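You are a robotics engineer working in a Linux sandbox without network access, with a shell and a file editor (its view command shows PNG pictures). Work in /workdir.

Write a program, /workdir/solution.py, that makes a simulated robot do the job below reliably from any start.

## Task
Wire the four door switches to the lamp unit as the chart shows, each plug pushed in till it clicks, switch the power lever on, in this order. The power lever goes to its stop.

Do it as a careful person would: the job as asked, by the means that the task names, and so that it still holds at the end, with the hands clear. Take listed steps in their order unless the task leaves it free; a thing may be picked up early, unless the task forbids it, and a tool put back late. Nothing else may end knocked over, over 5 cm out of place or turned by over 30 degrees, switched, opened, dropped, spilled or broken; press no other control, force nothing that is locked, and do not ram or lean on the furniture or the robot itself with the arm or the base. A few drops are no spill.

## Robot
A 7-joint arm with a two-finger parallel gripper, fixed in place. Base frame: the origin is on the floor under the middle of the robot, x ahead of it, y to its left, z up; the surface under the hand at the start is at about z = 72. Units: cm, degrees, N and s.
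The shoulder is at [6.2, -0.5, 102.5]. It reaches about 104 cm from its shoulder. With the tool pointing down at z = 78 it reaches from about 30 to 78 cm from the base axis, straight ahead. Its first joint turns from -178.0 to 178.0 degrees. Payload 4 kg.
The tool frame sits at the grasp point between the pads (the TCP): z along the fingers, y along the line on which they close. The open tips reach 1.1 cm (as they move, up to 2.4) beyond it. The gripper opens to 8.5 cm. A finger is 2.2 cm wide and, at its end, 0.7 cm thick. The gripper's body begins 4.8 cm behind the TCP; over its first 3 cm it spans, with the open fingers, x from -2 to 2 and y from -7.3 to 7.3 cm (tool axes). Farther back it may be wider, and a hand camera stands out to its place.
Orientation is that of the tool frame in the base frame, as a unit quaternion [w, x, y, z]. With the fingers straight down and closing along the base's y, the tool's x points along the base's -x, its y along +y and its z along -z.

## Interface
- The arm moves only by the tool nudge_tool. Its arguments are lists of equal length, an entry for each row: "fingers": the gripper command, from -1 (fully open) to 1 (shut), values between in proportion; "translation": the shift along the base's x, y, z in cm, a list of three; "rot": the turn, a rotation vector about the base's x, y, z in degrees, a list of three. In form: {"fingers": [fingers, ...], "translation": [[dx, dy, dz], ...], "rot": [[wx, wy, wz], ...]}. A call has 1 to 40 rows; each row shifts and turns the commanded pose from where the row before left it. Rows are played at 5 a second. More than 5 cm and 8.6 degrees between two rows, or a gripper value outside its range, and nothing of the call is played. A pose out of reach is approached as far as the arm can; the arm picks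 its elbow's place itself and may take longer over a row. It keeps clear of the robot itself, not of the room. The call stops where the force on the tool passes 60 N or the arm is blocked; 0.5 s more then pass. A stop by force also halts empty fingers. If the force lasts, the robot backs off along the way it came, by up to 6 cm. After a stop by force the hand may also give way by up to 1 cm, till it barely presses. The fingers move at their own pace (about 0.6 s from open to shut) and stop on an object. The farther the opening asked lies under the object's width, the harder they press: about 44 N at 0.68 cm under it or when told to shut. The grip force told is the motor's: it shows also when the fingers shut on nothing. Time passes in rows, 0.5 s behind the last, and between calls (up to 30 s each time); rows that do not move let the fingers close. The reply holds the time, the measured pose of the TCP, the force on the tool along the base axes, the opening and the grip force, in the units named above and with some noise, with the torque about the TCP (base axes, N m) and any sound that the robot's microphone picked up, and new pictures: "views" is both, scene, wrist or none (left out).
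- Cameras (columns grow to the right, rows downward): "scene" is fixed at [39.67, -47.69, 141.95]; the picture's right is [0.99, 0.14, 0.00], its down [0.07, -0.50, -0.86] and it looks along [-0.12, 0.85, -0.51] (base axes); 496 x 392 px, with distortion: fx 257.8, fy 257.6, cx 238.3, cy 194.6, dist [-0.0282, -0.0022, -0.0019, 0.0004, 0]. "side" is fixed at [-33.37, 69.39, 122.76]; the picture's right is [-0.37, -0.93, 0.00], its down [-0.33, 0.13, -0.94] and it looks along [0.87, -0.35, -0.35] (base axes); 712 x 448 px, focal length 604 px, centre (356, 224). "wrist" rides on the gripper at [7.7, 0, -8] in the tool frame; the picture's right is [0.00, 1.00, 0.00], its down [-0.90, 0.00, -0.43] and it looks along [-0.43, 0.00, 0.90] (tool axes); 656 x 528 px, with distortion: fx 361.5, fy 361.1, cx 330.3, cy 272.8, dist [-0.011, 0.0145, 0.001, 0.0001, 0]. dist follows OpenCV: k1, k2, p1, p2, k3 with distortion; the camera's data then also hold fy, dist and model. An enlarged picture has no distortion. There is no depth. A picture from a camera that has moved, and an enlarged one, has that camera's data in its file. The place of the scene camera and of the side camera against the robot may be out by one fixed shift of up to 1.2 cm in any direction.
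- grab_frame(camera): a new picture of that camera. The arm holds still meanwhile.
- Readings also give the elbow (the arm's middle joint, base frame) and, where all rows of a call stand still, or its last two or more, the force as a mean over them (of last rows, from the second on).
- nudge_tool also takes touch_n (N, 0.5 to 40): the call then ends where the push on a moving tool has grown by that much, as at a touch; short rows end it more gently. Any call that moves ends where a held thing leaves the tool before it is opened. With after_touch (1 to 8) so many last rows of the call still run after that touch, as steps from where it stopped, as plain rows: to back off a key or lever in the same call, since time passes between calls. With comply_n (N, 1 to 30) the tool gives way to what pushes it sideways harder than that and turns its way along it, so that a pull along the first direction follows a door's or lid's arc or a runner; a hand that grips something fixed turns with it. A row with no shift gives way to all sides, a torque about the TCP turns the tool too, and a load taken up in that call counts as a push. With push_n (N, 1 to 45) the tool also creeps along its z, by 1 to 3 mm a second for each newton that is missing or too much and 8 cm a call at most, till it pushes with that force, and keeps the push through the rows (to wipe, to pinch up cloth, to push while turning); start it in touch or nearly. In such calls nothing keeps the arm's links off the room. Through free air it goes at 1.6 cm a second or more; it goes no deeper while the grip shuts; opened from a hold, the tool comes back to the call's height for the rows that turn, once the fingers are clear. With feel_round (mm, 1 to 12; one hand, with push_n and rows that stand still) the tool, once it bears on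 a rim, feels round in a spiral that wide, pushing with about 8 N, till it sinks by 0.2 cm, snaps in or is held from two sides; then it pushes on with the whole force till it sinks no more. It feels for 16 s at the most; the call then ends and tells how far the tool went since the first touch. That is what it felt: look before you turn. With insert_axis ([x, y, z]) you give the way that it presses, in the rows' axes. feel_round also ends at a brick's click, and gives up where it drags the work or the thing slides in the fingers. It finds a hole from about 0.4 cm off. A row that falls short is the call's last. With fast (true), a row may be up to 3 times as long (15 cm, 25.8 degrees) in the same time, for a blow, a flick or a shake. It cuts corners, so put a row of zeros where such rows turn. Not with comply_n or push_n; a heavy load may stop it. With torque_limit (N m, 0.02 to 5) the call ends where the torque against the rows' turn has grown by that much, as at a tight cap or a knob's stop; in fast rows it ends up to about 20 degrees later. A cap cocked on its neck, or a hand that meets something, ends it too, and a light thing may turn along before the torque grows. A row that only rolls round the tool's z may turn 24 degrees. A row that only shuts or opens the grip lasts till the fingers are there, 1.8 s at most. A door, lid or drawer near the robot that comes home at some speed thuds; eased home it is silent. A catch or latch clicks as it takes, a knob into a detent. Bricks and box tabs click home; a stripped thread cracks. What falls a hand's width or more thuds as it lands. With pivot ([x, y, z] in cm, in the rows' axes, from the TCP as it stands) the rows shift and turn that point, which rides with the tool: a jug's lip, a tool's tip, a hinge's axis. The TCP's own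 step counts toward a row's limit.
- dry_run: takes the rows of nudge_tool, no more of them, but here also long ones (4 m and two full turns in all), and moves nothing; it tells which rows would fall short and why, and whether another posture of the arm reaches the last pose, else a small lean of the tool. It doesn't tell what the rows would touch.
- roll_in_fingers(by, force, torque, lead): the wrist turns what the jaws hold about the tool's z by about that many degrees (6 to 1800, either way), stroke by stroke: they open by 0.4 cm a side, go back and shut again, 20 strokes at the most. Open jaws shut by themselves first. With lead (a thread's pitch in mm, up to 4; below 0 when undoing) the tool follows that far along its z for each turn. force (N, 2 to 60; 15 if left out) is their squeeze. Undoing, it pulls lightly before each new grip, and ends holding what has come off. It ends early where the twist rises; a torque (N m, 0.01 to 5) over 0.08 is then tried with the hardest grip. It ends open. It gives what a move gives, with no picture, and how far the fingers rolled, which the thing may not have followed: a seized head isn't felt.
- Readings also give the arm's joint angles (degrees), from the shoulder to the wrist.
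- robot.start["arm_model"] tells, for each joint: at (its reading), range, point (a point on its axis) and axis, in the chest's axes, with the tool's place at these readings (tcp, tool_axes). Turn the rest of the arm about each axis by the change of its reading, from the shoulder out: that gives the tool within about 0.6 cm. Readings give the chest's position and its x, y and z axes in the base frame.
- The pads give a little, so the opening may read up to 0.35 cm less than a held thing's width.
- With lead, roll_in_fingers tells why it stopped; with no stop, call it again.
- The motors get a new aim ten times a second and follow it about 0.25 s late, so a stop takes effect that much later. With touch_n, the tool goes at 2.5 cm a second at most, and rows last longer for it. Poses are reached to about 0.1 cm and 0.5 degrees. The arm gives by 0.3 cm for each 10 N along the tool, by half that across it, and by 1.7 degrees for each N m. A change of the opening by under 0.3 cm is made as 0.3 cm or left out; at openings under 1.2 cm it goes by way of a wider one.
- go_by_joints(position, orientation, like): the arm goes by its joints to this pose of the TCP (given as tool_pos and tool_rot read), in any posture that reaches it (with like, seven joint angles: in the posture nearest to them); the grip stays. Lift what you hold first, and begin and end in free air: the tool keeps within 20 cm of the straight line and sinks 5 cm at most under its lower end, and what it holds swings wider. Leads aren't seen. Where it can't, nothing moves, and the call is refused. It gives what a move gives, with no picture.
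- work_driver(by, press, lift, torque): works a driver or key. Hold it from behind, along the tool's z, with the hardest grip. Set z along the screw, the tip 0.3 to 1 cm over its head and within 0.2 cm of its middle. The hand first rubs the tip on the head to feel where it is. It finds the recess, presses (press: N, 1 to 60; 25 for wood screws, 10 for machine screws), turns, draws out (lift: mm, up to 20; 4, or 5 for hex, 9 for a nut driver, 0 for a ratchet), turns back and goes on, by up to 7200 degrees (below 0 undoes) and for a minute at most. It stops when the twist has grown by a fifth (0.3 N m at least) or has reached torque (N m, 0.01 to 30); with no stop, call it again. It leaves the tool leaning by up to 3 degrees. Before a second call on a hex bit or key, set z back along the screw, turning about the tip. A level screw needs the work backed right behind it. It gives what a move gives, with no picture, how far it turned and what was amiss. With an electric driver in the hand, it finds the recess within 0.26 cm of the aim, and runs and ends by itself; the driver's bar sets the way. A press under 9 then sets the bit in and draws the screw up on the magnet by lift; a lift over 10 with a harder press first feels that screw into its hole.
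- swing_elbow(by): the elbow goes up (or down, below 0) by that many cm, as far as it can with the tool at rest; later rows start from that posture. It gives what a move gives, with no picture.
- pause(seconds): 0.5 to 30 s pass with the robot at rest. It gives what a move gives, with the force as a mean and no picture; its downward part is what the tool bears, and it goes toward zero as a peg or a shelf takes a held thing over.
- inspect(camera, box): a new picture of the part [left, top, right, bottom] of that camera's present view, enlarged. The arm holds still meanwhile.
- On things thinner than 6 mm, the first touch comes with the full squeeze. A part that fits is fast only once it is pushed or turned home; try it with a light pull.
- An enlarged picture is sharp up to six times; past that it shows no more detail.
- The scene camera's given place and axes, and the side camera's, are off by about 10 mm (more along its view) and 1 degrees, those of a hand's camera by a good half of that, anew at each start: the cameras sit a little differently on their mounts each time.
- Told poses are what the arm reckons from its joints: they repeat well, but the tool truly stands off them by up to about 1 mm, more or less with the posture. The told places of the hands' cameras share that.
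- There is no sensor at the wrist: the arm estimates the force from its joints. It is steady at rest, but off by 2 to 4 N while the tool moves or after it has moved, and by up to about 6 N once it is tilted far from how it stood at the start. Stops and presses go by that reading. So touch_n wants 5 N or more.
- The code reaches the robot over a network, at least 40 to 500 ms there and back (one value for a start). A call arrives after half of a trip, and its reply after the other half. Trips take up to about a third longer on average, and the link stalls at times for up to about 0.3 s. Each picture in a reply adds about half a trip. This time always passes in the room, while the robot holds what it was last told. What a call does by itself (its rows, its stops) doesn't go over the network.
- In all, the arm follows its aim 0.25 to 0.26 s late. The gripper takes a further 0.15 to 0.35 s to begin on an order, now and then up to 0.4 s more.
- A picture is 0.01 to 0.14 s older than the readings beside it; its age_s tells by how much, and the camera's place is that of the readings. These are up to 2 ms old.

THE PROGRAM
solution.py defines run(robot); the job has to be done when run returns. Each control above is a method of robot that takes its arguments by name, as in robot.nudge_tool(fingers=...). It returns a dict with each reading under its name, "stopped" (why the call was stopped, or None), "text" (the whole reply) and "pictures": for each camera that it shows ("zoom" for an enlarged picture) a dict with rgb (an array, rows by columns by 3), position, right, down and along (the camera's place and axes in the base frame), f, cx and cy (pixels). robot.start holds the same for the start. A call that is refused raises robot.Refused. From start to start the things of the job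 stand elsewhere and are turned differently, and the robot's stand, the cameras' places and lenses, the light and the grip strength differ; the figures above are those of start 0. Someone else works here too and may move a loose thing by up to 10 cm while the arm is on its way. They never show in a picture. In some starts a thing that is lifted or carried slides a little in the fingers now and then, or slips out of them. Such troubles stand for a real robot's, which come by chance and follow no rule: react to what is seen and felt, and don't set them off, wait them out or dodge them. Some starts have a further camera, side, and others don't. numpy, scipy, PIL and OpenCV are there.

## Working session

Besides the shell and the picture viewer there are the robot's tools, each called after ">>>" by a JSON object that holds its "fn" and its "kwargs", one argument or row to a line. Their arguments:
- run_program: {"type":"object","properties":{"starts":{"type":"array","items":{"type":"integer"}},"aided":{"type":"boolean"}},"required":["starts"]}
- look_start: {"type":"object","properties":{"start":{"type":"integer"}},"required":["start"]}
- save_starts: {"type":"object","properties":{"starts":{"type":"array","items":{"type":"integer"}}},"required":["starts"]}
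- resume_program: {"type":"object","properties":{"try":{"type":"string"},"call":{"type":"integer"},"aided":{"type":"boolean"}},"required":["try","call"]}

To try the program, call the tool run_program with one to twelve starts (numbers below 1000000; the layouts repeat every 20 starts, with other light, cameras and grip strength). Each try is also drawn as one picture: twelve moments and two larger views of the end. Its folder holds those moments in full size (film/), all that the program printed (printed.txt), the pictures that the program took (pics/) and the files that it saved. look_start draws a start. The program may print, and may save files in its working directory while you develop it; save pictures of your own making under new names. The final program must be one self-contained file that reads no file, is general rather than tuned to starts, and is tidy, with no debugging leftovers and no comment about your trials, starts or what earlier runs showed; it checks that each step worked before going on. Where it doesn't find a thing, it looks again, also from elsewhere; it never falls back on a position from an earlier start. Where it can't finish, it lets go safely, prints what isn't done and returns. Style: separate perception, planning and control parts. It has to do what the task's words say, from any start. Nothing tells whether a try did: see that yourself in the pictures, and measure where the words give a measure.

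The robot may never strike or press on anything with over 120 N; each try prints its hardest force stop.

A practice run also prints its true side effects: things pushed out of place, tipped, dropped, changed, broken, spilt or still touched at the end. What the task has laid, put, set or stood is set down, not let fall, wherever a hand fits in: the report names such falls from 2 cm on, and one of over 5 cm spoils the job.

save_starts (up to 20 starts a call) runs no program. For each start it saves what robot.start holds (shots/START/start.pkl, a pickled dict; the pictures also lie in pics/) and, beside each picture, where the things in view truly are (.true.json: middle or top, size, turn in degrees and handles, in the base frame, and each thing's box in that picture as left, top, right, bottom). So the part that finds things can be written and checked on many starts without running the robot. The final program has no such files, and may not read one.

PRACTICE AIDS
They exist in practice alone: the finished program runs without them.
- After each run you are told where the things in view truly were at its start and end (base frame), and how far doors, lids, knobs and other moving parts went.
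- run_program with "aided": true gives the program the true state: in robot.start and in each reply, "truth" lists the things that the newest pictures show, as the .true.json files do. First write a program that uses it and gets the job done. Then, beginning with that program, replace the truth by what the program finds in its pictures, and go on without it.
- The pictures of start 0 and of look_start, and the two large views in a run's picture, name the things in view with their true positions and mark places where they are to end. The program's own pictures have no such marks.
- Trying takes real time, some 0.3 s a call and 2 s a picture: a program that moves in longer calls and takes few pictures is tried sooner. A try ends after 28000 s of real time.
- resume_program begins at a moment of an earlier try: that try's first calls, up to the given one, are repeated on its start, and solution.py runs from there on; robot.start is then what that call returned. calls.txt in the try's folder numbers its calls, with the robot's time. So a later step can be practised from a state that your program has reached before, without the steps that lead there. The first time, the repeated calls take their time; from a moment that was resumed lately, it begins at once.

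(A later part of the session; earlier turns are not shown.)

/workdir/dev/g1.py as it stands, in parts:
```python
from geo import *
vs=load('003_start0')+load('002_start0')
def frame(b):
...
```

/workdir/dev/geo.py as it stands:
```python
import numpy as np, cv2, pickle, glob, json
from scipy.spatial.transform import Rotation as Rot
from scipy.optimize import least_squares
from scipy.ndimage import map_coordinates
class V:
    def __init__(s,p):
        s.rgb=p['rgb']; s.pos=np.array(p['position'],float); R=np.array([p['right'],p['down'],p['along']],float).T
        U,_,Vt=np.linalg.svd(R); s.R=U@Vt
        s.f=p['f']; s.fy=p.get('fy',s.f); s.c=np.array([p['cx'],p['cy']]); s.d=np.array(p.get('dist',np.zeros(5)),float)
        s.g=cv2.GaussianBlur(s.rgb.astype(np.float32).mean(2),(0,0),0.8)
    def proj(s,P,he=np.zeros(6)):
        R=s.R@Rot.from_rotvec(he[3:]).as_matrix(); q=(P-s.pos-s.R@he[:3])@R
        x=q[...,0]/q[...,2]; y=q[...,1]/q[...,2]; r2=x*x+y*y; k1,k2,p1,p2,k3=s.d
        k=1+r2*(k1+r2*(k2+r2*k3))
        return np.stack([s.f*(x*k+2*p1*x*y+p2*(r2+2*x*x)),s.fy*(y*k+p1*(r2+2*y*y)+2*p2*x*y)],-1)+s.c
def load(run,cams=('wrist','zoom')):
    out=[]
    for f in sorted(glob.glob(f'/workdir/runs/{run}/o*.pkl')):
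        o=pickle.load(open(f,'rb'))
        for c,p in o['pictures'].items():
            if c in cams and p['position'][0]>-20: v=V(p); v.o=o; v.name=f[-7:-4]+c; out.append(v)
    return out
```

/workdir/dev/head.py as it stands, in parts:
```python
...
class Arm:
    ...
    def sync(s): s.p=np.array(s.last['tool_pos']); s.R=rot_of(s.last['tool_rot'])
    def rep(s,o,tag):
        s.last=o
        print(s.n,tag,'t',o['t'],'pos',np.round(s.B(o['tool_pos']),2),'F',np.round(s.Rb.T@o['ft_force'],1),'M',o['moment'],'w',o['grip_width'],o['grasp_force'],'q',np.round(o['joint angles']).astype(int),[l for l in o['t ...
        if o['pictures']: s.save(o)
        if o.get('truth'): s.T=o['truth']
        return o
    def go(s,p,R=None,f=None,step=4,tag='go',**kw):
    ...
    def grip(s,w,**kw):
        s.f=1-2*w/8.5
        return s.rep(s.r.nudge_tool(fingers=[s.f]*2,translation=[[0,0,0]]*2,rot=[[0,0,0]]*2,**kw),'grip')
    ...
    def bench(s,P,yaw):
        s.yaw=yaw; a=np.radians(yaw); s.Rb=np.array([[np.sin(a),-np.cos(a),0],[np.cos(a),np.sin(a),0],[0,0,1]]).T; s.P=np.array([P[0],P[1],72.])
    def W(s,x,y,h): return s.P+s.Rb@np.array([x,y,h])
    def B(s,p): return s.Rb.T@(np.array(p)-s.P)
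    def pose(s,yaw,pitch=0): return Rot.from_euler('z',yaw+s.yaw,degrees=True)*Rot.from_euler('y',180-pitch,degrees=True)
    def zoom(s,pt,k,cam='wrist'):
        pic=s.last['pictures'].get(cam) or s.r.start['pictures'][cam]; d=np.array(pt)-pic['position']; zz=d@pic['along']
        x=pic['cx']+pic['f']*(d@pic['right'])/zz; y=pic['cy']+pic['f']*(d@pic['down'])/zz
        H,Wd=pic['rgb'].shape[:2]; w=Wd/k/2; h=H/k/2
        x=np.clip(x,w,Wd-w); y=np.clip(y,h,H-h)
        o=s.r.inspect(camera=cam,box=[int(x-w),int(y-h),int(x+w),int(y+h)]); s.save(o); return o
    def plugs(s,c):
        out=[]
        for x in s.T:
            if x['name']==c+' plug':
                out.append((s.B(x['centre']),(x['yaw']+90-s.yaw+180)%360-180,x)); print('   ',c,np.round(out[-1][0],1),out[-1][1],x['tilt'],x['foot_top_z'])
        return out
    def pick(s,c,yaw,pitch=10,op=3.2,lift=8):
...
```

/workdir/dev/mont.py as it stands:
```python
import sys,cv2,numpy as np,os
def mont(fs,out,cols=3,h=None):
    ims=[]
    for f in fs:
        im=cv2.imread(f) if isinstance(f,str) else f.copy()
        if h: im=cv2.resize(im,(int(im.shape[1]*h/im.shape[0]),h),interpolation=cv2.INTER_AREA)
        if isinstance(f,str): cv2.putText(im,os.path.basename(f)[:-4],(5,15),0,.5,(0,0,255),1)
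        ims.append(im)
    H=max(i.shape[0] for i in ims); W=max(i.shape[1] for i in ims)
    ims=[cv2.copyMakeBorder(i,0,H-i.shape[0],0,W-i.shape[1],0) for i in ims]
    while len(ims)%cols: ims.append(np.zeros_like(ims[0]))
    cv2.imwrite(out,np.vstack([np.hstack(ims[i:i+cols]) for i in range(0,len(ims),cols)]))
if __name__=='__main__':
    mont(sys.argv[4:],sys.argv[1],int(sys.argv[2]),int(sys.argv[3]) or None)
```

View /workdir/dev/a.png

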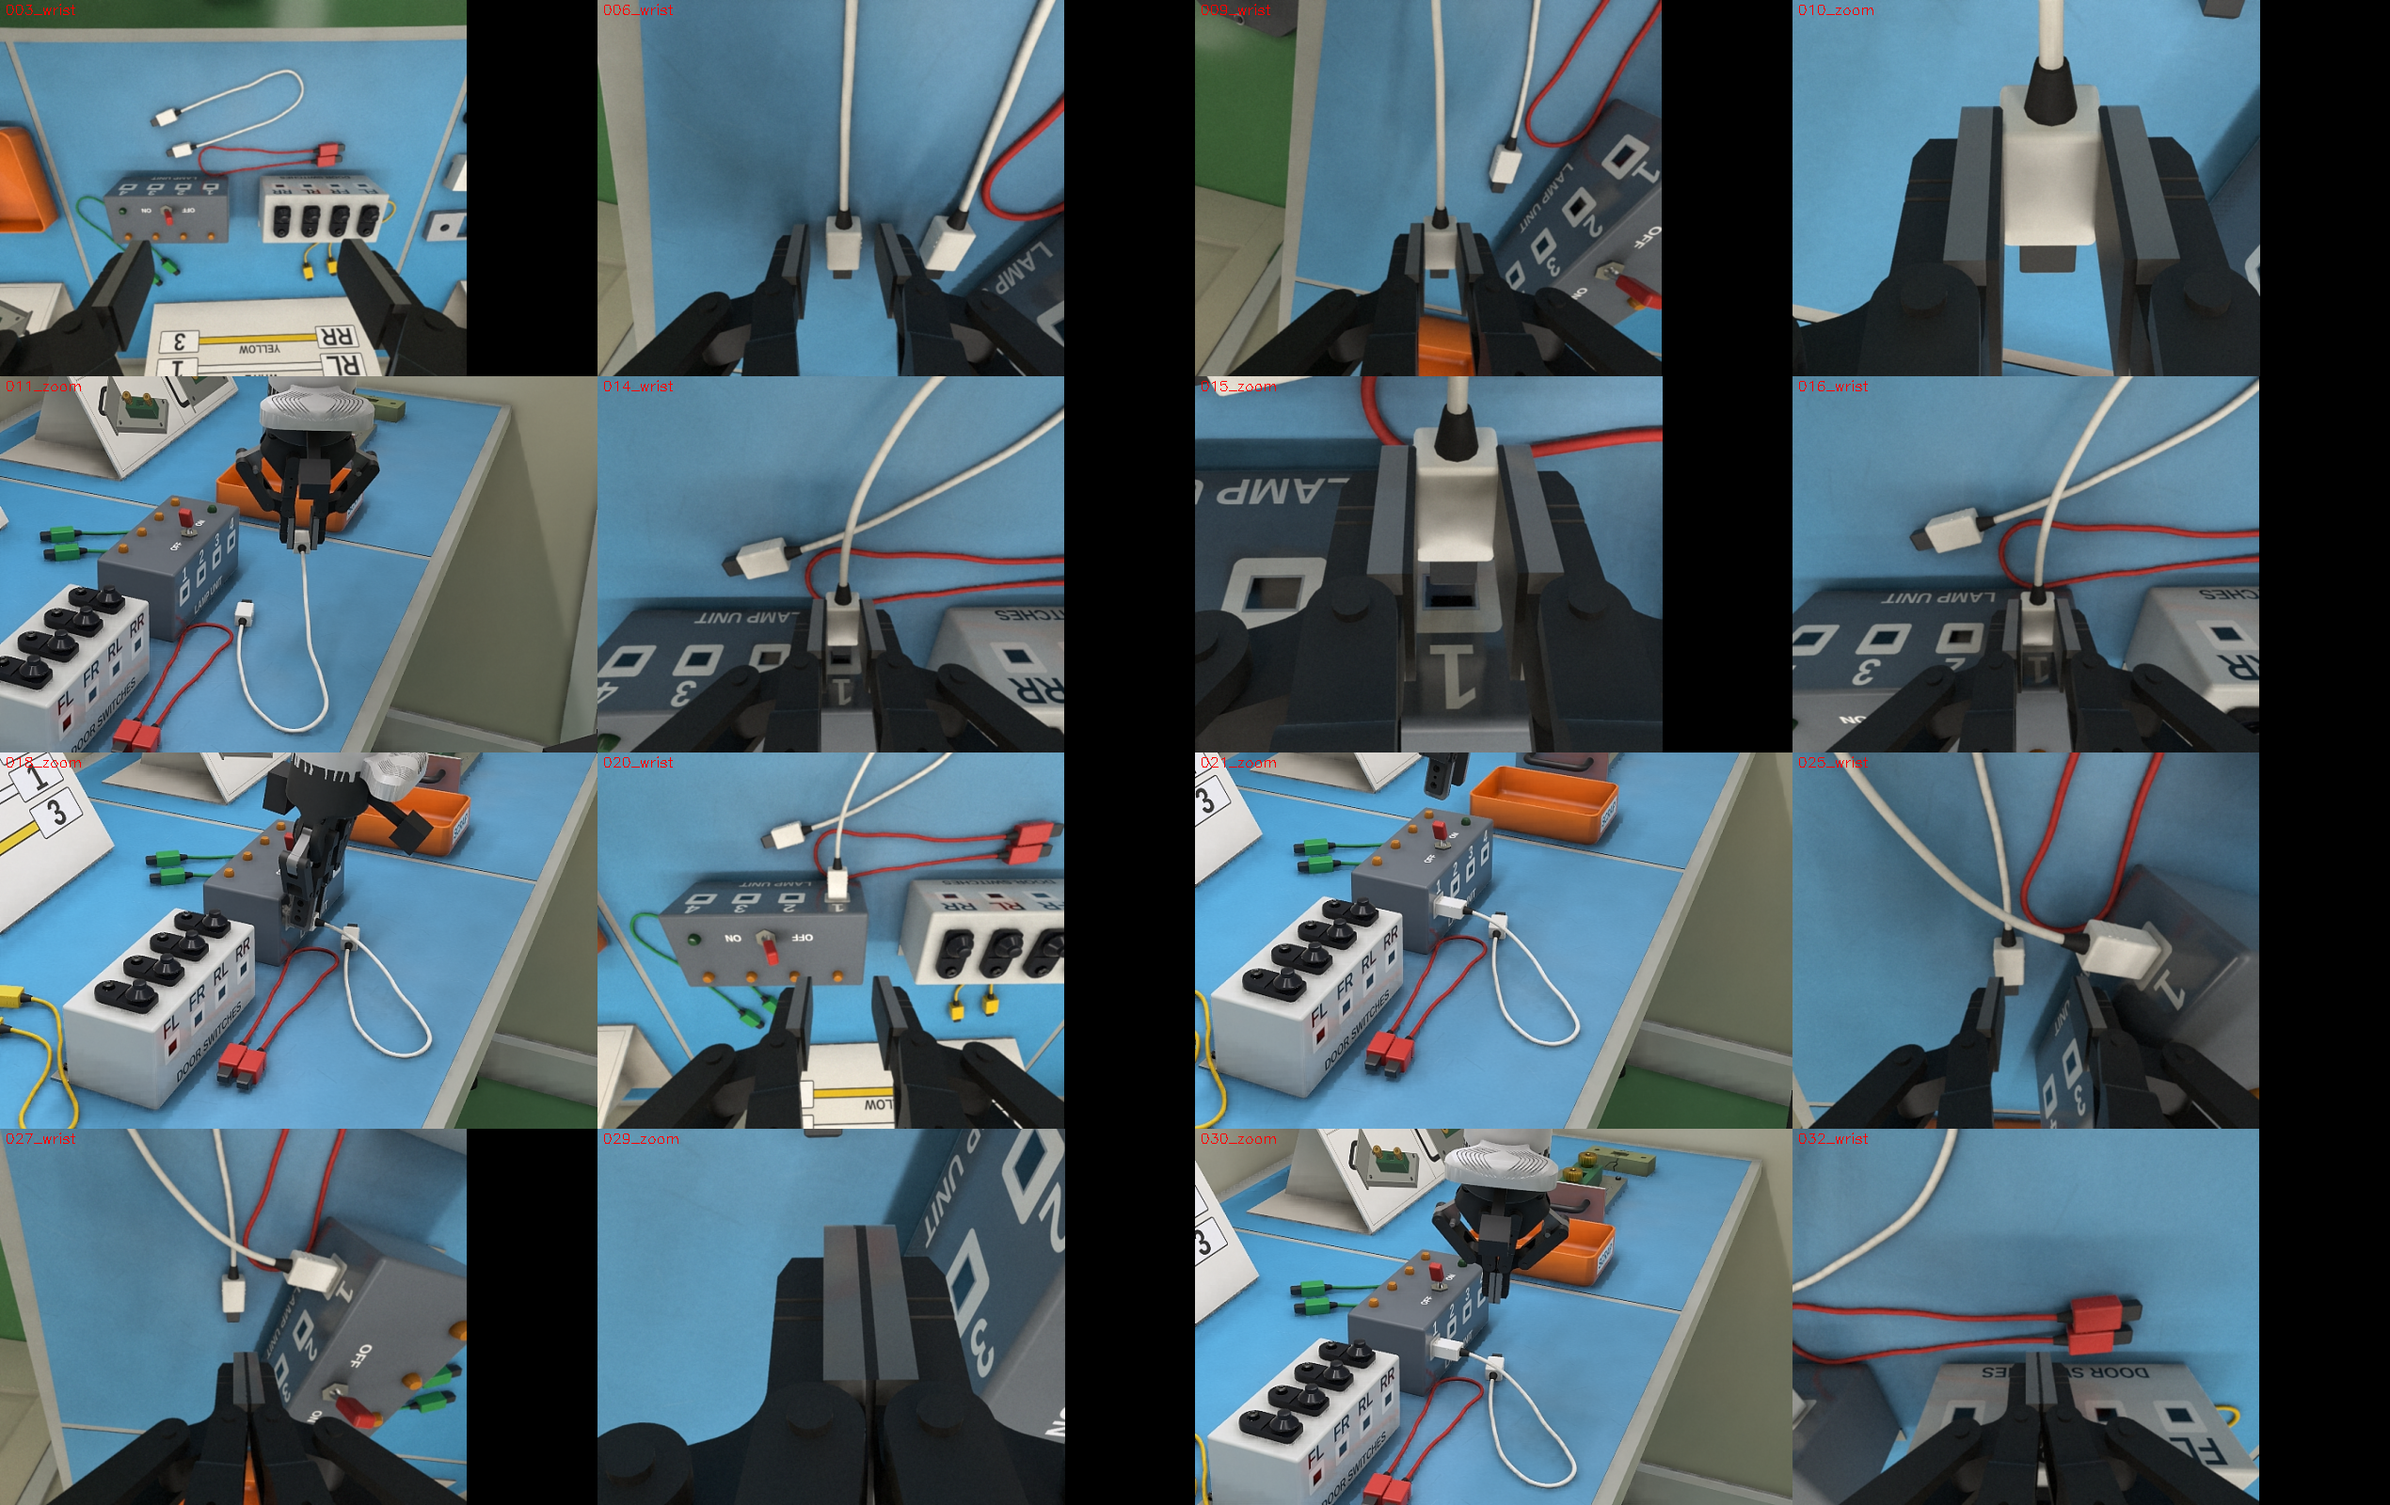

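```bash
cd /workdir/dev; cat > g2.py <<'E'
from geo import *
from mont import mont
x=np.load('x0.npy'); he=x[:6]
P=np.array([51.1,36.9,0]); a=np.array([1,1,0])/2**.5; u=np.array([1,-1,0])/2**.5; Z=np.array([0,0,1.])
vs={v.name:v for v in load('002_start0')}; print(list(vs))
def top(v,z,x0,x1,y0,y1,s,g):
    X,Y=np.meshgrid(np.arange(x0,x1,1/s),np.arange(y1,y0,-1/s))
    px=v.proj(P+X[...,None]*u+Y[...,None]*a+z*Z,he).astype(np.float32)
    im=cv2.remap(v.rgb,px[...,0],px[...,1],1)[...,::-1].copy(); o=im.copy()
    for t in range(x0,x1,g): cv2.line(im,(int((t-x0)*s),0),(int((t-x0)*s),9999),(0,255,255),1); cv2.putText(o,str(t),(int((t-x0)*s),12),0,.4,(0,0,255))
    for t in range(y0,y1,g): cv2.line(im,(0,int((y1-t)*s)),(9999,int((y1-t)*s)),(0,255,255),1); cv2.putText(o,str(t),(0,int((y1-t)*s)),0,.4,(0,0,255))
    return cv2.addWeighted(im,.3,o,.7,0)
mont([top(vs['o00wrist'],72.2,-55,35,-35,30,10,5),top(vs['o11wrist'],79.25,-10,10,-6,8,45,1),top(vs['o10wrist'],79.25,-32,-12,-6,8,45,1),top(vs['o15wrist'] if 0 else vs['o14zoom'],73.3,-3,4,-14,-8,100,1)],'a.png',2)
E
python3 g2.py
```

```text
['o00wrist', 'o01wrist', 'o02wrist', 'o03zoom', 'o04wrist', 'o05wrist', 'o07wrist', 'o08wrist', 'o09wrist', 'o10wrist', 'o11wrist', 'o12wrist', 'o13wrist', 'o14zoom', 'o15wrist', 'o16zoom']
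```

View /workdir/dev/a.png

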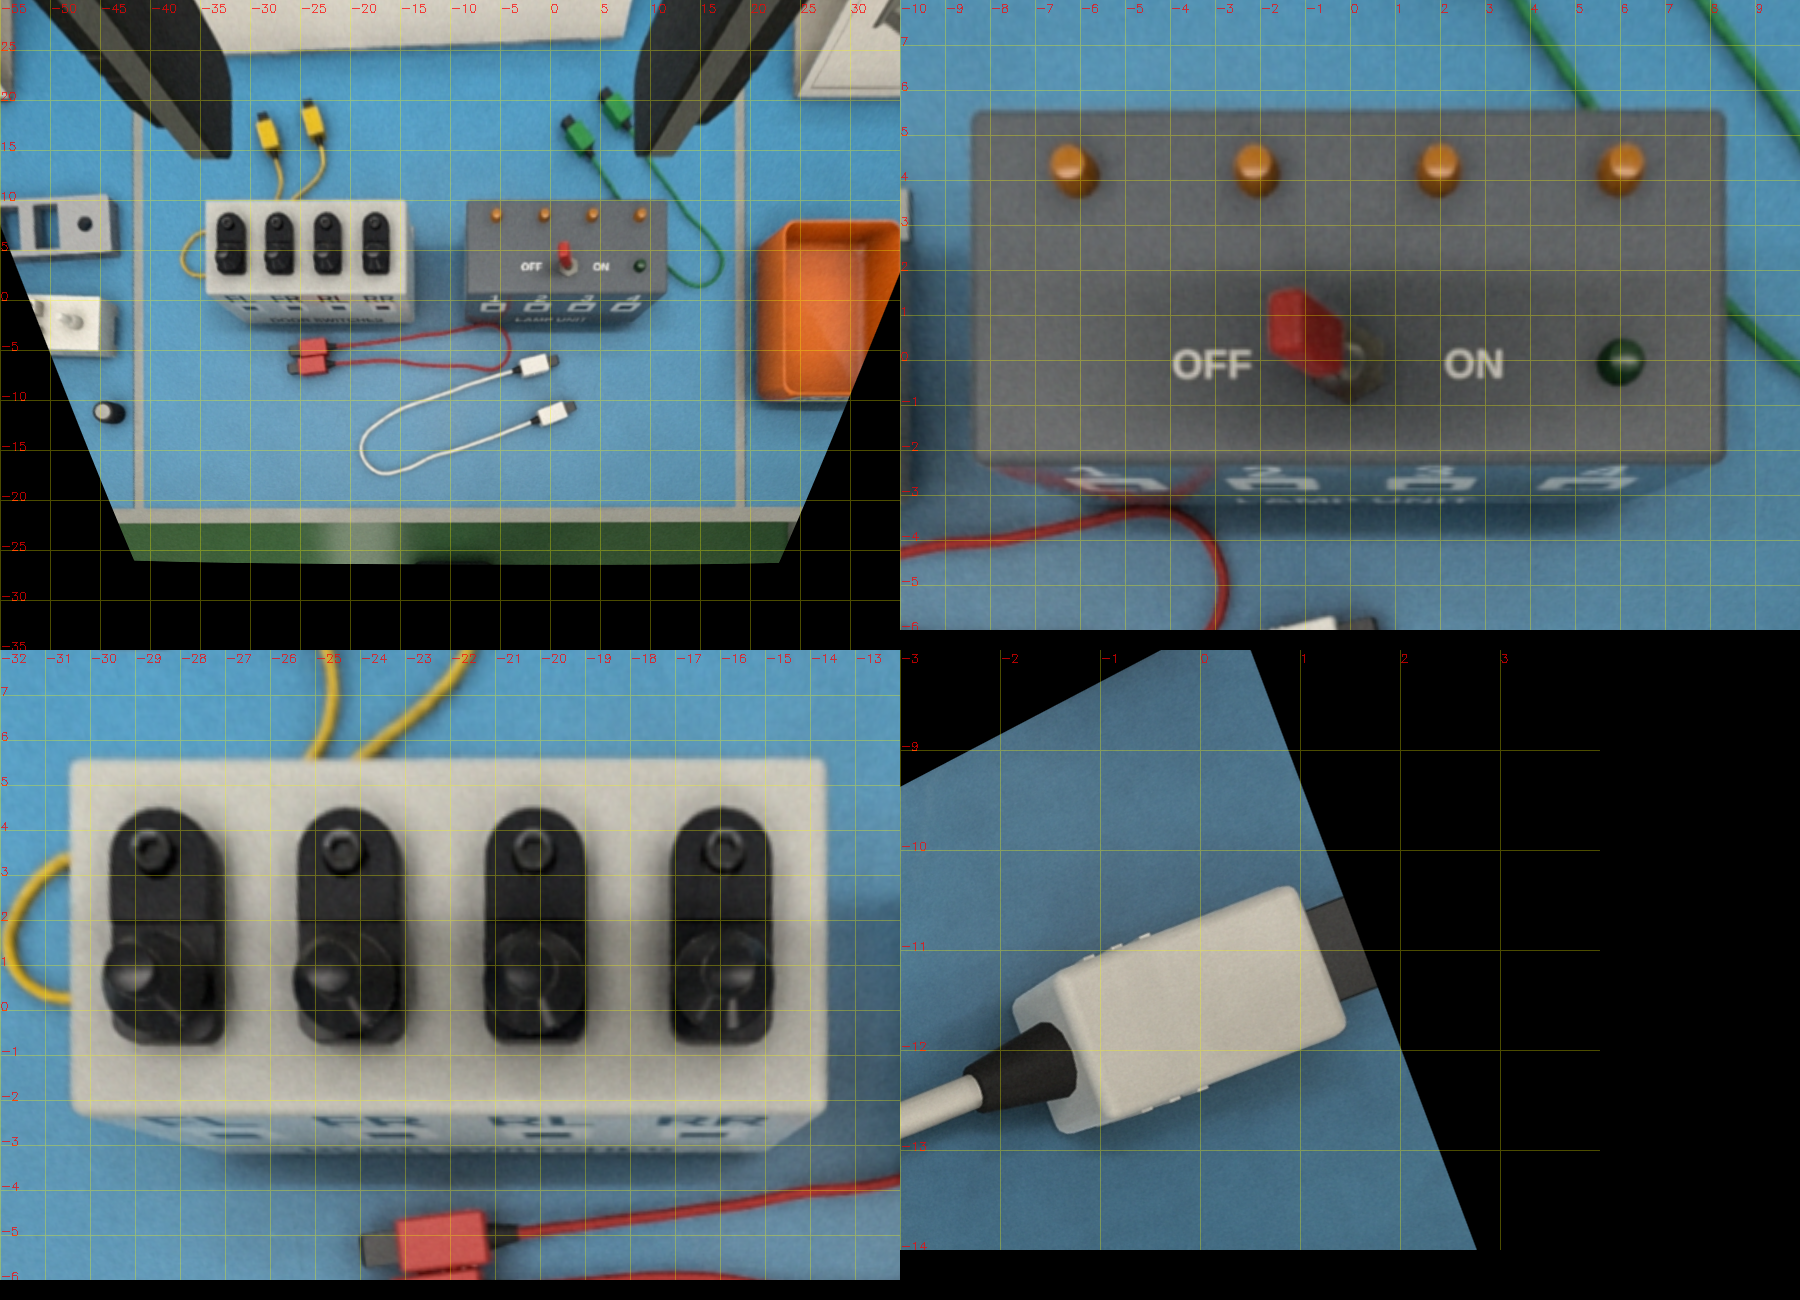

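```bash
cd /workdir; cp dev/head.py solution.py; cat >> solution.py <<'E'
def run(robot):
    a=Arm(robot)
    L=[x for x in a.T if x['name']=='power lever'][0]
    a.bench(L['pivot'],np.degrees(np.arctan2(L['axis'][1],L['axis'][0])))
    R=a.pose(0); q=R.as_quat()[[3,0,1,2]]
    a.rep(robot.go_by_joints(position=a.W(-10,-10,30).tolist(),orientation=q.tolist(),like=[80,40,55,80,145,-75,20]),'joints'); a.sync()
    def cable(x,y,yaw):
        a.go(a.W(x,y,14),a.pose(yaw),f=1-2*2/8.5); a.go(a.W(x,y,3.4)); a.go(a.W(x,y,2.0),touch_n=6,step=.3,tag='touch'); a.sync()
        a.go(a.p+Z*0.15); a.grip(0,views='wrist')
    def side(k=1.6): a.zoom(a.p-10*Z,k,'side')
    def top():
        a.go(a.p+Z*10); a.go(a.W(-10,-10,30),a.pose(0),f=-1,views='wrist')
    cable(-18.8,-14.8,0)
    a.go(a.W(-10,-14,14)); side(); a.go(a.W(-5,-12,28)); side(); a.go(a.W(-5,-10,28),a.pose(90)); side()
    a.go(a.W(-5,-10,21),step=2); side(); a.go(a.W(-5,-18,16),step=2); a.go(a.W(-5,-25,8),step=2); a.go(a.W(-5,-27,3.5),step=2); side(); a.grip(3); top(); a.plugs('white')
    cable(16.6,3.5,0)
    a.go(a.W(16,3.5,6)); a.go(a.W(15,-8,6),step=2); side(); a.go(a.W(12,-24,5),a.pose(30),step=2); a.grip(3); top(); a.plugs('green')
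    cable(-36.6,4.5,0)
    a.go(a.W(-36.6,4.5,6)); a.go(a.W(-38,-8,6),step=2); side(); a.go(a.W(-36,-24,5),a.pose(60),step=2); a.grip(3); top(); a.plugs('yellow')
    cable(-4.2,-5.2,0)
    a.go(a.W(-4.2,-5.2,12)); a.go(a.W(-20,-8,28)); side();a.go(a.W(-20,-10,28),a.pose(-90)); side()
    a.go(a.W(-20,-10,21),step=2); a.go(a.W(-20,-18,16),step=2); a.go(a.W(-20,-25,8),step=2); a.go(a.W(-20,-27,3.5),step=2); a.grip(3); top(); a.plugs('red')
E
```

```text
(no output)
```

>>> {"fn": "run_program", "kwargs": {
  "starts": [0],
  "aided": true
}}

```text
start 0: the program ran to its end; ended at 130 s after 62 calls; force stops 0; side effects: none; picture: runs/005_start0/film.png
truly, at the start (base frame, cm): green test lead middle [64.9, 34.7, 72.2]; green plug middle [64.3, 46.6, 72.6], turned -9.0 degrees; green plug middle [68.9, 45.9, 72.6], turned -9.0 degrees; red test lead middle [38.9, 42.1, 72.2]; red plug middle [29.3, 49.2, 72.6], turned 52.0 degrees; red plug middle [30.6, 50.3, 72.6], turned 52.0 degrees; white test lead middle [34.1, 35.9, 72.2]; white plug middle [45.7, 33.1, 72.6], turned -121.0 degrees; white plug middle [43.6, 28.5, 72.6], turned -114.0 degrees; yellow test lead middle [35.8, 63.6, 72.3]; yellow plug middle [43.0, 68.2, 72.6], turned -29.0 degrees; yellow plug middle [47.0, 66.0, 72.6], turned -29.0 degrees; power lever middle [50.6, 37.4, 81.1], turned to -22.0 degrees (shut -22.0, open 22.0)
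truly, at the end (base frame, cm): green test lead middle [44.7, 17.2, 72.2]; green plug middle [51.5, 26.1, 72.6], turned -46.0 degrees; green plug middle [53.6, 25.7, 72.6], turned -48.0 degrees; red test lead middle [20.6, 33.8, 71.6]; red plug middle [27.1, 43.2, 72.6], turned -56.0 degrees; red plug middle [32.1, 38.9, 72.6], turned -52.0 degrees; white test lead middle [30.8, 25.6, 72.8]; white plug middle [35.7, 35.6, 72.6], turned -48.0 degrees; white plug middle [42.2, 30.8, 72.6], turned -68.0 degrees; yellow test lead middle [15.4, 49.1, 72.2]; yellow plug middle [17.9, 58.6, 72.6], turned -2.0 degrees; yellow plug middle [24.9, 57.0, 72.6], turned -6.0 degrees; power lever middle [50.6, 37.4, 81.1], turned to -22.0 degrees (shut -22.0, open 22.0); round mirror knob middle [12.4, 59.7, 72.8], turned -45.0 degrees
truly, parts that move: power lever turns from -22 (shut) to 22 (open) degrees: -22 at the start, -22 to -22 on the way, -22 at the end
0 [72.0, 73.3]
13 go t 97.4 pos [-4.25 -5.11 14.01] F [0.6 0.8 1. ] M [-0.09, 0.18, -0.08] w 2.02 0.0 q [ 64  44  37  86 151 -60  25] [] 
13 go t 99.0 pos [-4.32 -5.06  3.44] F [-0.5 -0.8  1.1] M [0.02, 0.01, 0.0] w 2.02 0.1 q [ 62  53  32  90 145 -48  29] [] 
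13 touch t 101.1 pos [-4.4  -5.11  2.39] F [ 0.5 -1.1  2.6] M [0.11, 0.03, -0.03] w 2.02 0.0 q [ 62  54  32  90 145 -47  30] ["stopped in row 5: the force on the tool changed by as much as was asked; the commanded pose now lies on the row's line, as far along as the tool got"] stopped in row 5: the force on the tool changed by as much as was asked; the commanded pose now lies on the row's line, as far along as the tool got
13 go t 102.3 pos [-4.32 -5.11  2.53] F [0.3 0.  1.4] M [0.14, 0.11, -0.1] w 2.02 0.0 q [ 62  54  32  90 145 -47  30] [] 
13 grip t 105.0 pos [-4.26 -5.08  2.52] F [-1.3  0.1  2.3] M [-0.12, -0.03, -0.01] w 0.22 43.7 q [ 61  54  31  90 145 -47  30] [] 
14 go t 107.0 pos [-4.06 -5.23 11.97] F [ 0.4 -0.3  0.5] M [0.09, 0.1, -0.09] w 0.22 43.5 q [ 64  45  36  87 150 -58  26] [] 
14 go t 109.2 pos [-19.86  -8.06  27.99] F [ 1.3 -0.6  0.3] M [0.18, 0.1, -0.16] w 0.14 43.4 q [ 84  34  41  75 158 -79   2] [] 
15 go t 113.4 pos [-19.91 -10.09  27.87] F [0.4 0.1 0.3] M [0.1, 0.06, -0.03] w 0.07 43.8 q [ 96  38  63  79 146 -83 -79] [] 
16 go t 115.9 pos [-19.88  -9.99  20.94] F [-0.1 -0.5  2.3] M [0.06, -0.01, -0.02] w 0.04 44.3 q [ 95  43  62  86 142 -74 -75] [] 
16 go t 117.8 pos [-19.88 -18.06  15.97] F [0.3 0.  1.5] M [0.16, 0.1, -0.05] w 0.0 34.3 q [104  39  62 106 140 -60 -71] [] 
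16 go t 118.7 pos [-19.88 -18.08  15.86] F [ 0.6 -0.3  1.9] M [0.22, 0.13, 0.07] w 0.0 34.4 q [104  39  62 106 140 -60 -71] ['stopped in row 1: the held thing left the tool; the commanded pose is now the measured one'] stopped in row 1: the held thing left the tool; the commanded pose is now the measured one
16 go t 121.3 pos [-19.94 -27.01   3.5 ] F [-0.1  1.   1.4] M [0.01, 0.09, -0.04] w 0.0 34.7 q [102  44  47 128 119 -36 -54] [] 
16 grip t 123.3 pos [-19.92 -27.08   3.56] F [-0.5  0.4  1.4] M [0.0, -0.05, -0.11] w 2.99 0.1 q [102  44  47 128 119 -36 -54] [] 
16 go t 126.1 pos [-19.96 -27.    13.54] F [0.4 0.1 0.3] M [0.15, 0.04, -0.2] w 2.99 0.0 q [ 97  24  36 123 158 -40 -91] [] 
16 go t 129.4 pos [ -9.91 -10.06  30.04] F [ 0.5 -1.3 -0.3] M [0.21, 0.0, -0.14] w 8.53 0.1 q [ 63  25  20  80 171 -76   3] [] 
    red [-21.4 -12.5   0.6] -11.0 90 [72.0, 73.3]
    red [-14.8 -12.    0.6] -7.0 90 [72.0, 73.3]
```

```bash
cd /workdir/runs/005_start0; grep -v "^1[3-6]" printed.txt | sed 's/ M \[.*\] w/ w/; s/ q \[[^]]*\]//' | cut -c1-150; cd pics; python3 /workdir/dev/mont.py /workdir/dev/a.png 4 330 $(ls *.png | grep -v -E "^000|scene" | head -16)
```

```text
0 joints t 11.7 pos [-10.06 -10.01  29.99] F [0.8 0.4 1.1] w 8.53 0.0 [] 
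0 go t 13.7 pos [-18.72 -14.77  13.93] F [-1.  -1.4  2.3] w 1.94 0.0 [] 
0 go t 15.3 pos [-18.71 -14.79   3.44] F [ 0.6 -1.   1.3] w 1.94 0.0 [] 
0 touch t 17.5 pos [-18.72 -14.79   2.39] F [ 1.  -1.3  1.8] w 1.94 0.1 ["stopped in row 5: the force on the tool changed by as much as was asked; the
0 go t 18.7 pos [-18.71 -14.76   2.49] F [ 0.8 -1.1  0.7] w 1.94 0.2 [] 
0 grip t 20.4 pos [-18.71 -14.76   2.49] F [ 0.9 -1.1  1. ] w 0.25 44.0 [] 
1 go t 22.6 pos [ -9.96 -13.99  13.96] F [-0.6 -0.8  1.6] w 0.22 43.7 [] 
2 go t 25.2 pos [ -5. -12.  28.] F [-1.1 -0.1  0.5] w 0.22 43.6 [] 
3 go t 29.3 pos [-5.09 -9.91 27.96] F [ 0.8 -0.6  1.7] w 0.14 43.6 [] 
4 go t 31.8 pos [-4.97 -9.93 20.97] F [ 0.2 -0.9  1.3] w 0.11 43.9 [] 
5 go t 34.6 pos [ -5.09 -17.92  16.  ] F [ 0.4 -0.8  1.4] w 0.07 43.6 [] 
5 go t 36.8 pos [ -5.   -24.9    7.98] F [0.7 0.6 1.4] w 0.07 43.8 [] 
5 go t 38.4 pos [ -5.03 -26.92   3.53] F [-0.1 -0.6  1.8] w 0.04 44.1 [] 
6 grip t 40.9 pos [ -4.99 -26.92   3.55] F [-0.4 -0.5  2.1] w 3.02 0.1 [] 
6 go t 42.5 pos [ -5.01 -26.91  13.53] F [ 1.1 -0.9  0.6] w 3.02 0.1 [] 
6 go t 46.0 pos [-10.    -9.87  30.11] F [ 0.9 -0.5  0.8] w 8.53 0.1 [] 
    white [-10.  -11.8   0.6] -3.0 90 [72.0, 73.3]
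    white [ -2.  -10.6   0.6] -23.0 90 [72.0, 73.3]
7 go t 49.0 pos [16.6   3.71 14.01] F [ 0.3 -0.7  1.7] w 2.02 0.0 [] 
7 go t 50.6 pos [16.6   3.65  3.45] F [ 0.3 -0.3  1.1] w 2.02 0.0 [] 
7 touch t 53.0 pos [16.59  3.66  2.4 ] F [ 0.8 -1.5  2.9] w 2.02 0.0 ["stopped in row 5: the force on the tool changed by as much as was asked; the co
7 go t 54.1 pos [16.61  3.66  2.51] F [ 0.6 -1.1  1.9] w 2.02 0.0 [] 
7 grip t 55.9 pos [16.6   3.66  2.52] F [ 0.7 -1.   2.1] w 0.25 43.7 [] 
8 go t 57.5 pos [15.93  3.53  6.01] F [ 0.2 -1.1  0.9] w 0.22 43.5 [] 
8 go t 59.8 pos [15.   -7.95  5.98] F [ 1.6 -0.4  0.1] w 0.22 43.6 [] 
9 go t 63.3 pos [ 11.99 -23.94   4.99] F [ 0.4 -0.2  1.9] w 0.22 43.7 [] 
9 grip t 65.3 pos [ 12.01 -23.94   4.96] F [ 0.4 -0.6  1.2] w 2.99 0.0 [] 
9 go t 66.9 pos [ 11.99 -23.98  15.  ] F [ 0.7 -0.6  1. ] w 2.99 0.0 [] 
9 go t 69.5 pos [-10.02 -10.01  30.02] F [-0.4 -0.4  1.6] w 8.53 0.0 [] 
    green [ 7.9 -7.4  0.6] -1.0 90 [72.0, 73.3]
    green [ 9.7 -6.2  0.6] -3.0 90 [72.0, 73.3]
10 go t 72.6 pos [-36.53   4.45  13.98] F [ 0.9 -0.2  1.2] w 1.94 0.1 [] 
10 go t 74.2 pos [-36.55   4.55   3.48] F [ 1.5 -0.8  1.3] w 1.94 0.0 [] 
10 touch t 76.4 pos [-36.57   4.47   2.4 ] F [ 0.1 -0.8  2.9] w 1.94 0.0 ["stopped in row 5: the force on the tool changed by as much as was asked; th
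10 go t 77.6 pos [-36.56   4.46   2.49] F [-0.1 -0.1  1.2] w 1.94 0.1 [] 
10 grip t 79.5 pos [-36.56   4.48   2.5 ] F [-0.1  0.1  1.3] w 0.22 43.9 [] 
11 go t 80.9 pos [-36.64   4.48   5.91] F [ 0.1 -0.4  1.3] w 0.22 44.2 [] 
11 go t 83.5 pos [-38.01  -7.91   6.03] F [-0.8 -0.9  0.1] w 0.22 43.2 [] 
12 go t 87.0 pos [-36.   -23.89   5.06] F [0.2 0.2 1.3] w 0.14 43.5 [] 
12 grip t 89.0 pos [-35.98 -23.87   5.01] F [ 0.2 -0.2  1.1] w 2.95 0.0 [] 
12 go t 91.5 pos [-35.97 -23.84  14.99] F [-0.1 -0.1  0.4] w 2.95 0.1 [] 
12 go t 94.4 pos [-9.97 -9.89 30.  ] F [ 0.5 -1.9  0.4] w 8.53 0.0 [] 
    yellow [-38.8  -8.1   0.6] 43.0 90 [72.0, 73.3]
    yellow [-32.7  -4.3   0.6] 39.0 90 [72.0, 73.3]
    red [-21.4 -12.5   0.6] -11.0 90 [72.0, 73.3]
    red [-14.8 -12.    0.6] -7.0 90 [72.0, 73.3]
```

View /workdir/dev/a.png

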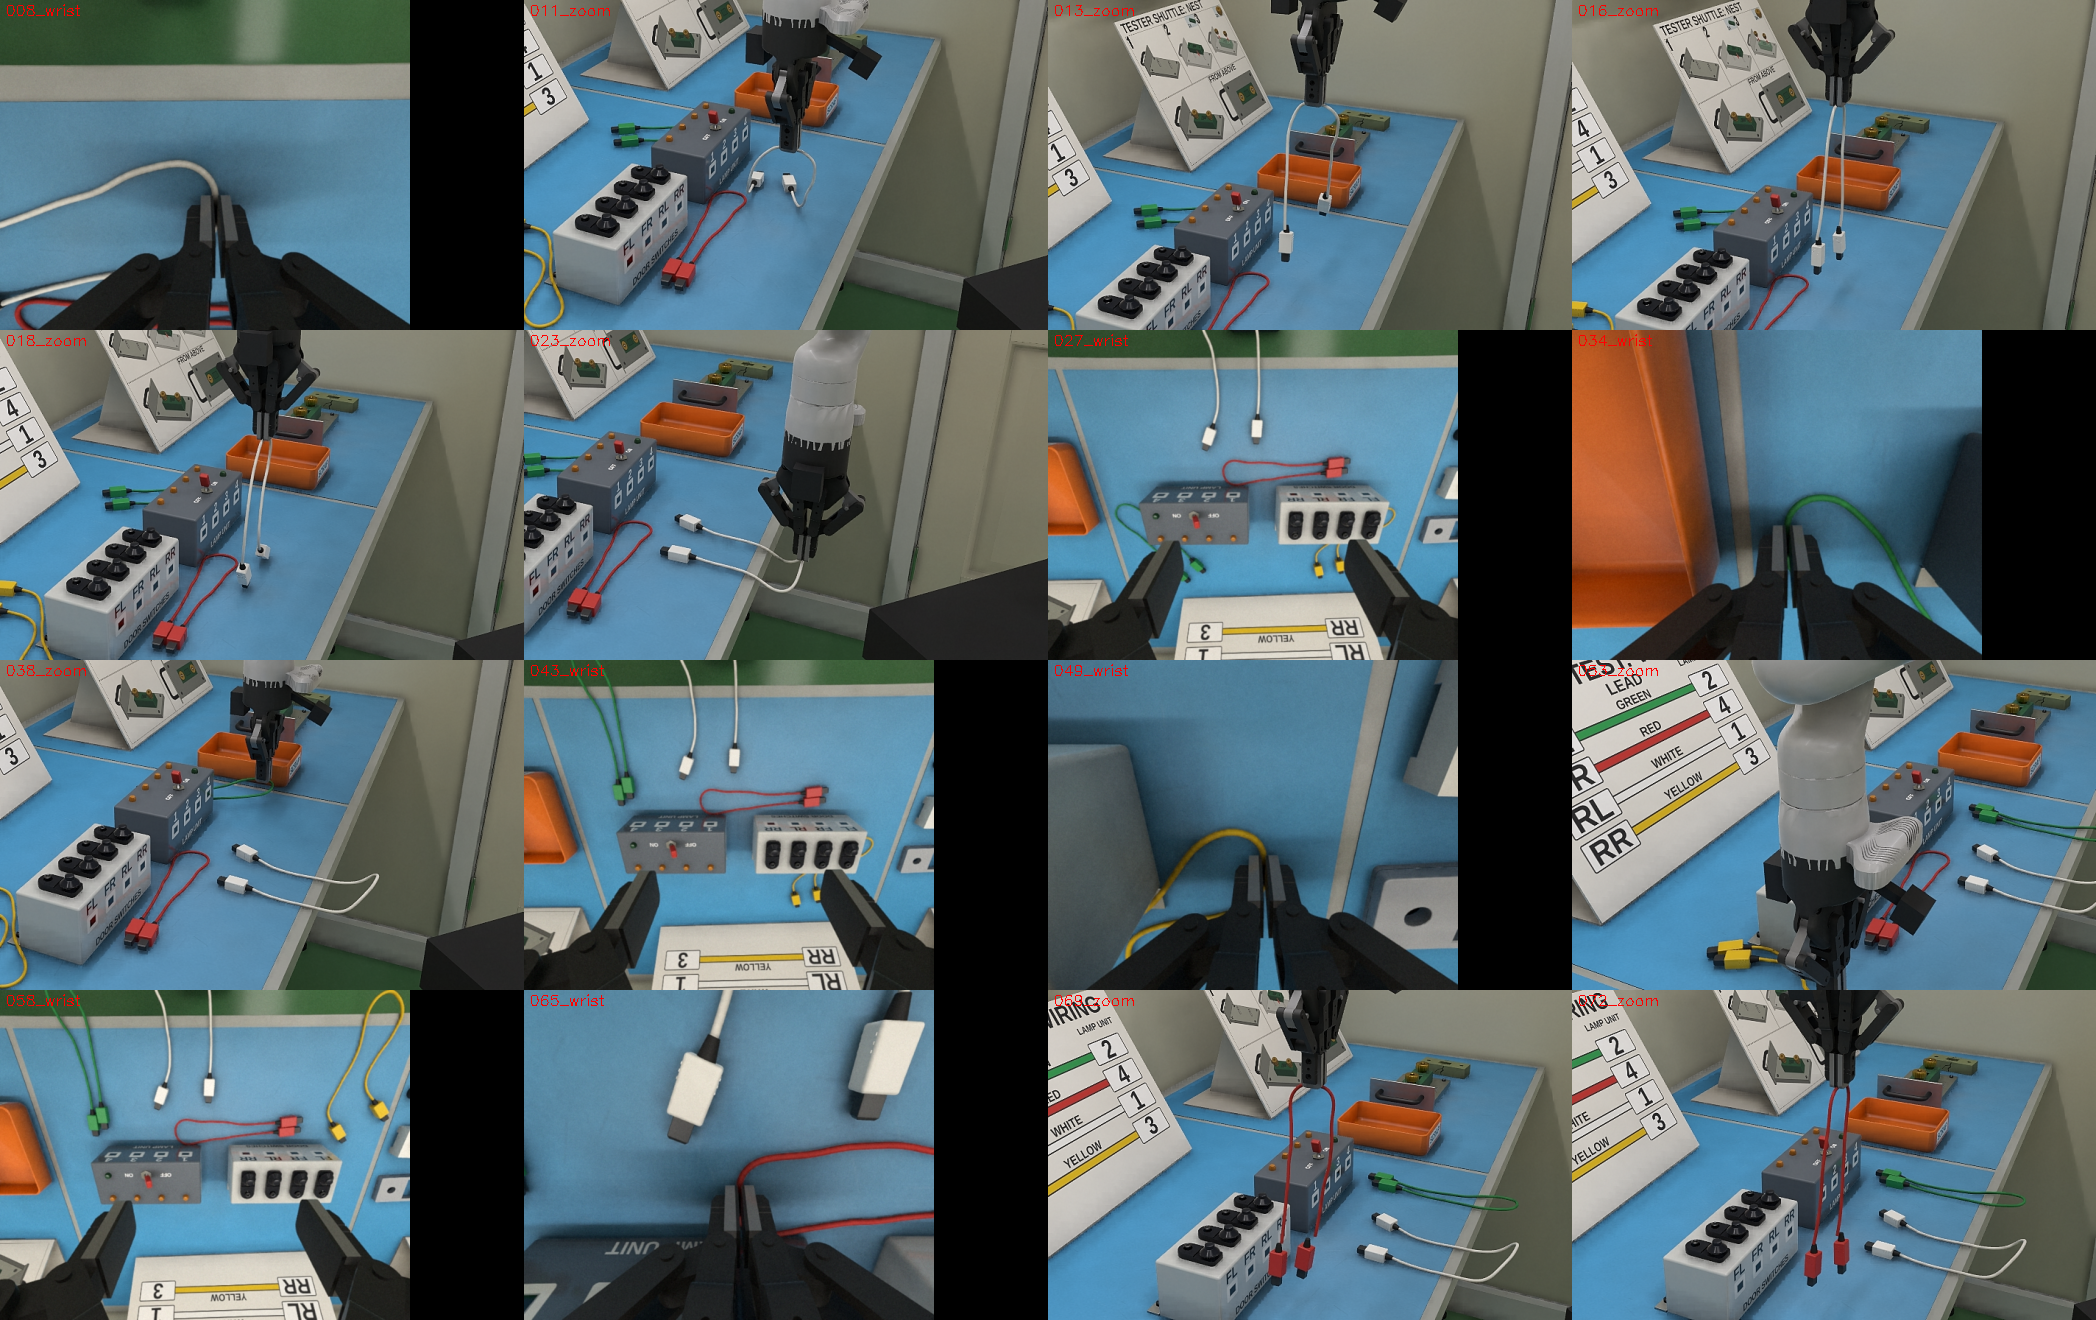

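```bash
cd /workdir; cat >> dev/head.py <<'E'
    def settle(s,p):
        for i in range(3):
            e=np.array(p)-s.last['tool_pos']
            if np.linalg.norm(e)<0.035: break
            s.go(s.p+e,tag='settle')
def begin(robot):
    a=Arm(robot)
    L=[x for x in a.T if x['name']=='power lever'][0]
    a.bench(L['pivot'],np.degrees(np.arctan2(L['axis'][1],L['axis'][0])))
    R=a.pose(0); q=R.as_quat()[[3,0,1,2]]
    a.rep(robot.go_by_joints(position=a.W(-10,-10,30).tolist(),orientation=q.tolist(),like=[80,40,55,80,145,-75,20]),'joints'); a.sync()
    return a
E
cp dev/head.py solution.py; cat >> solution.py <<'E'
def run(robot):
    a=begin(robot)
    a.go(a.p,views='wrist')
    c,y,_=a.plugs('white')[1]
    a.pick(c,y)
    x0=-6.08; h0=4.2+a.off[1]; y0=-2.31-a.off[0]
    a.go(a.W(x0,y0-3,h0+4),a.pose(0,10))
    for dx,dz in [(0,0),(.12,0),(-.12,0),(0,.12),(0,-.12),(.2,0),(-.2,0),(0,.2),(0,-.2),(.3,0),(-.3,0),(0,.3),(0,-.3)]:
        print('=====',dx,dz)
        p=a.W(x0+dx,y0-0.6,h0+dz); a.go(p); a.settle(p)
        o=a.go(a.p+a.Rb@[0,2.3,0],step=.2,touch_n=10,tag='push1'); 
        a.sync()
        if a.B(o['tool_pos'])[1]>y0+0.55:
            o=a.go(a.p+a.Rb@[0,1.2,0],step=.15,touch_n=25,tag='push2'); a.sync()
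        a.go(a.p+a.Rb@[0,-2.2,0],step=.3,tag='pull')
    a.go(a.W(x0,y0-2,h0),views='wrist'); a.zoom(a.p+a.R.apply([0,0,1.8]),3); a.plugs('white')
    print('===== feel')
    p=a.W(x0+.35,y0-0.2,h0+.3); a.go(p); a.settle(p)
    t=time.time()
    o=robot.nudge_tool(fingers=[1]*2,translation=[[0,0,0]]*2,rot=[[0,0,0]]*2,push_n=20,feel_round=6,insert_axis=(a.Rb@[0,1,0]).tolist(),views='wrist'); a.rep(o,'feel'); a.sync(); a.plugs('white')
    a.grip(2.8); a.go(a.p+Z*12,views='wrist'); a.plugs('white')
    a.go(a.W(-3.2,0,16),a.pose(0,0),f=1); a.go(a.W(-3.2,0,11.4))
    for i in range(8): a.go(a.p+a.Rb@[.5,0,0],step=.25,touch_n=10,tag='lever')
    a.go(a.p+Z*10,f=-1,views='wrist')
E
```

```text
(no output)
```

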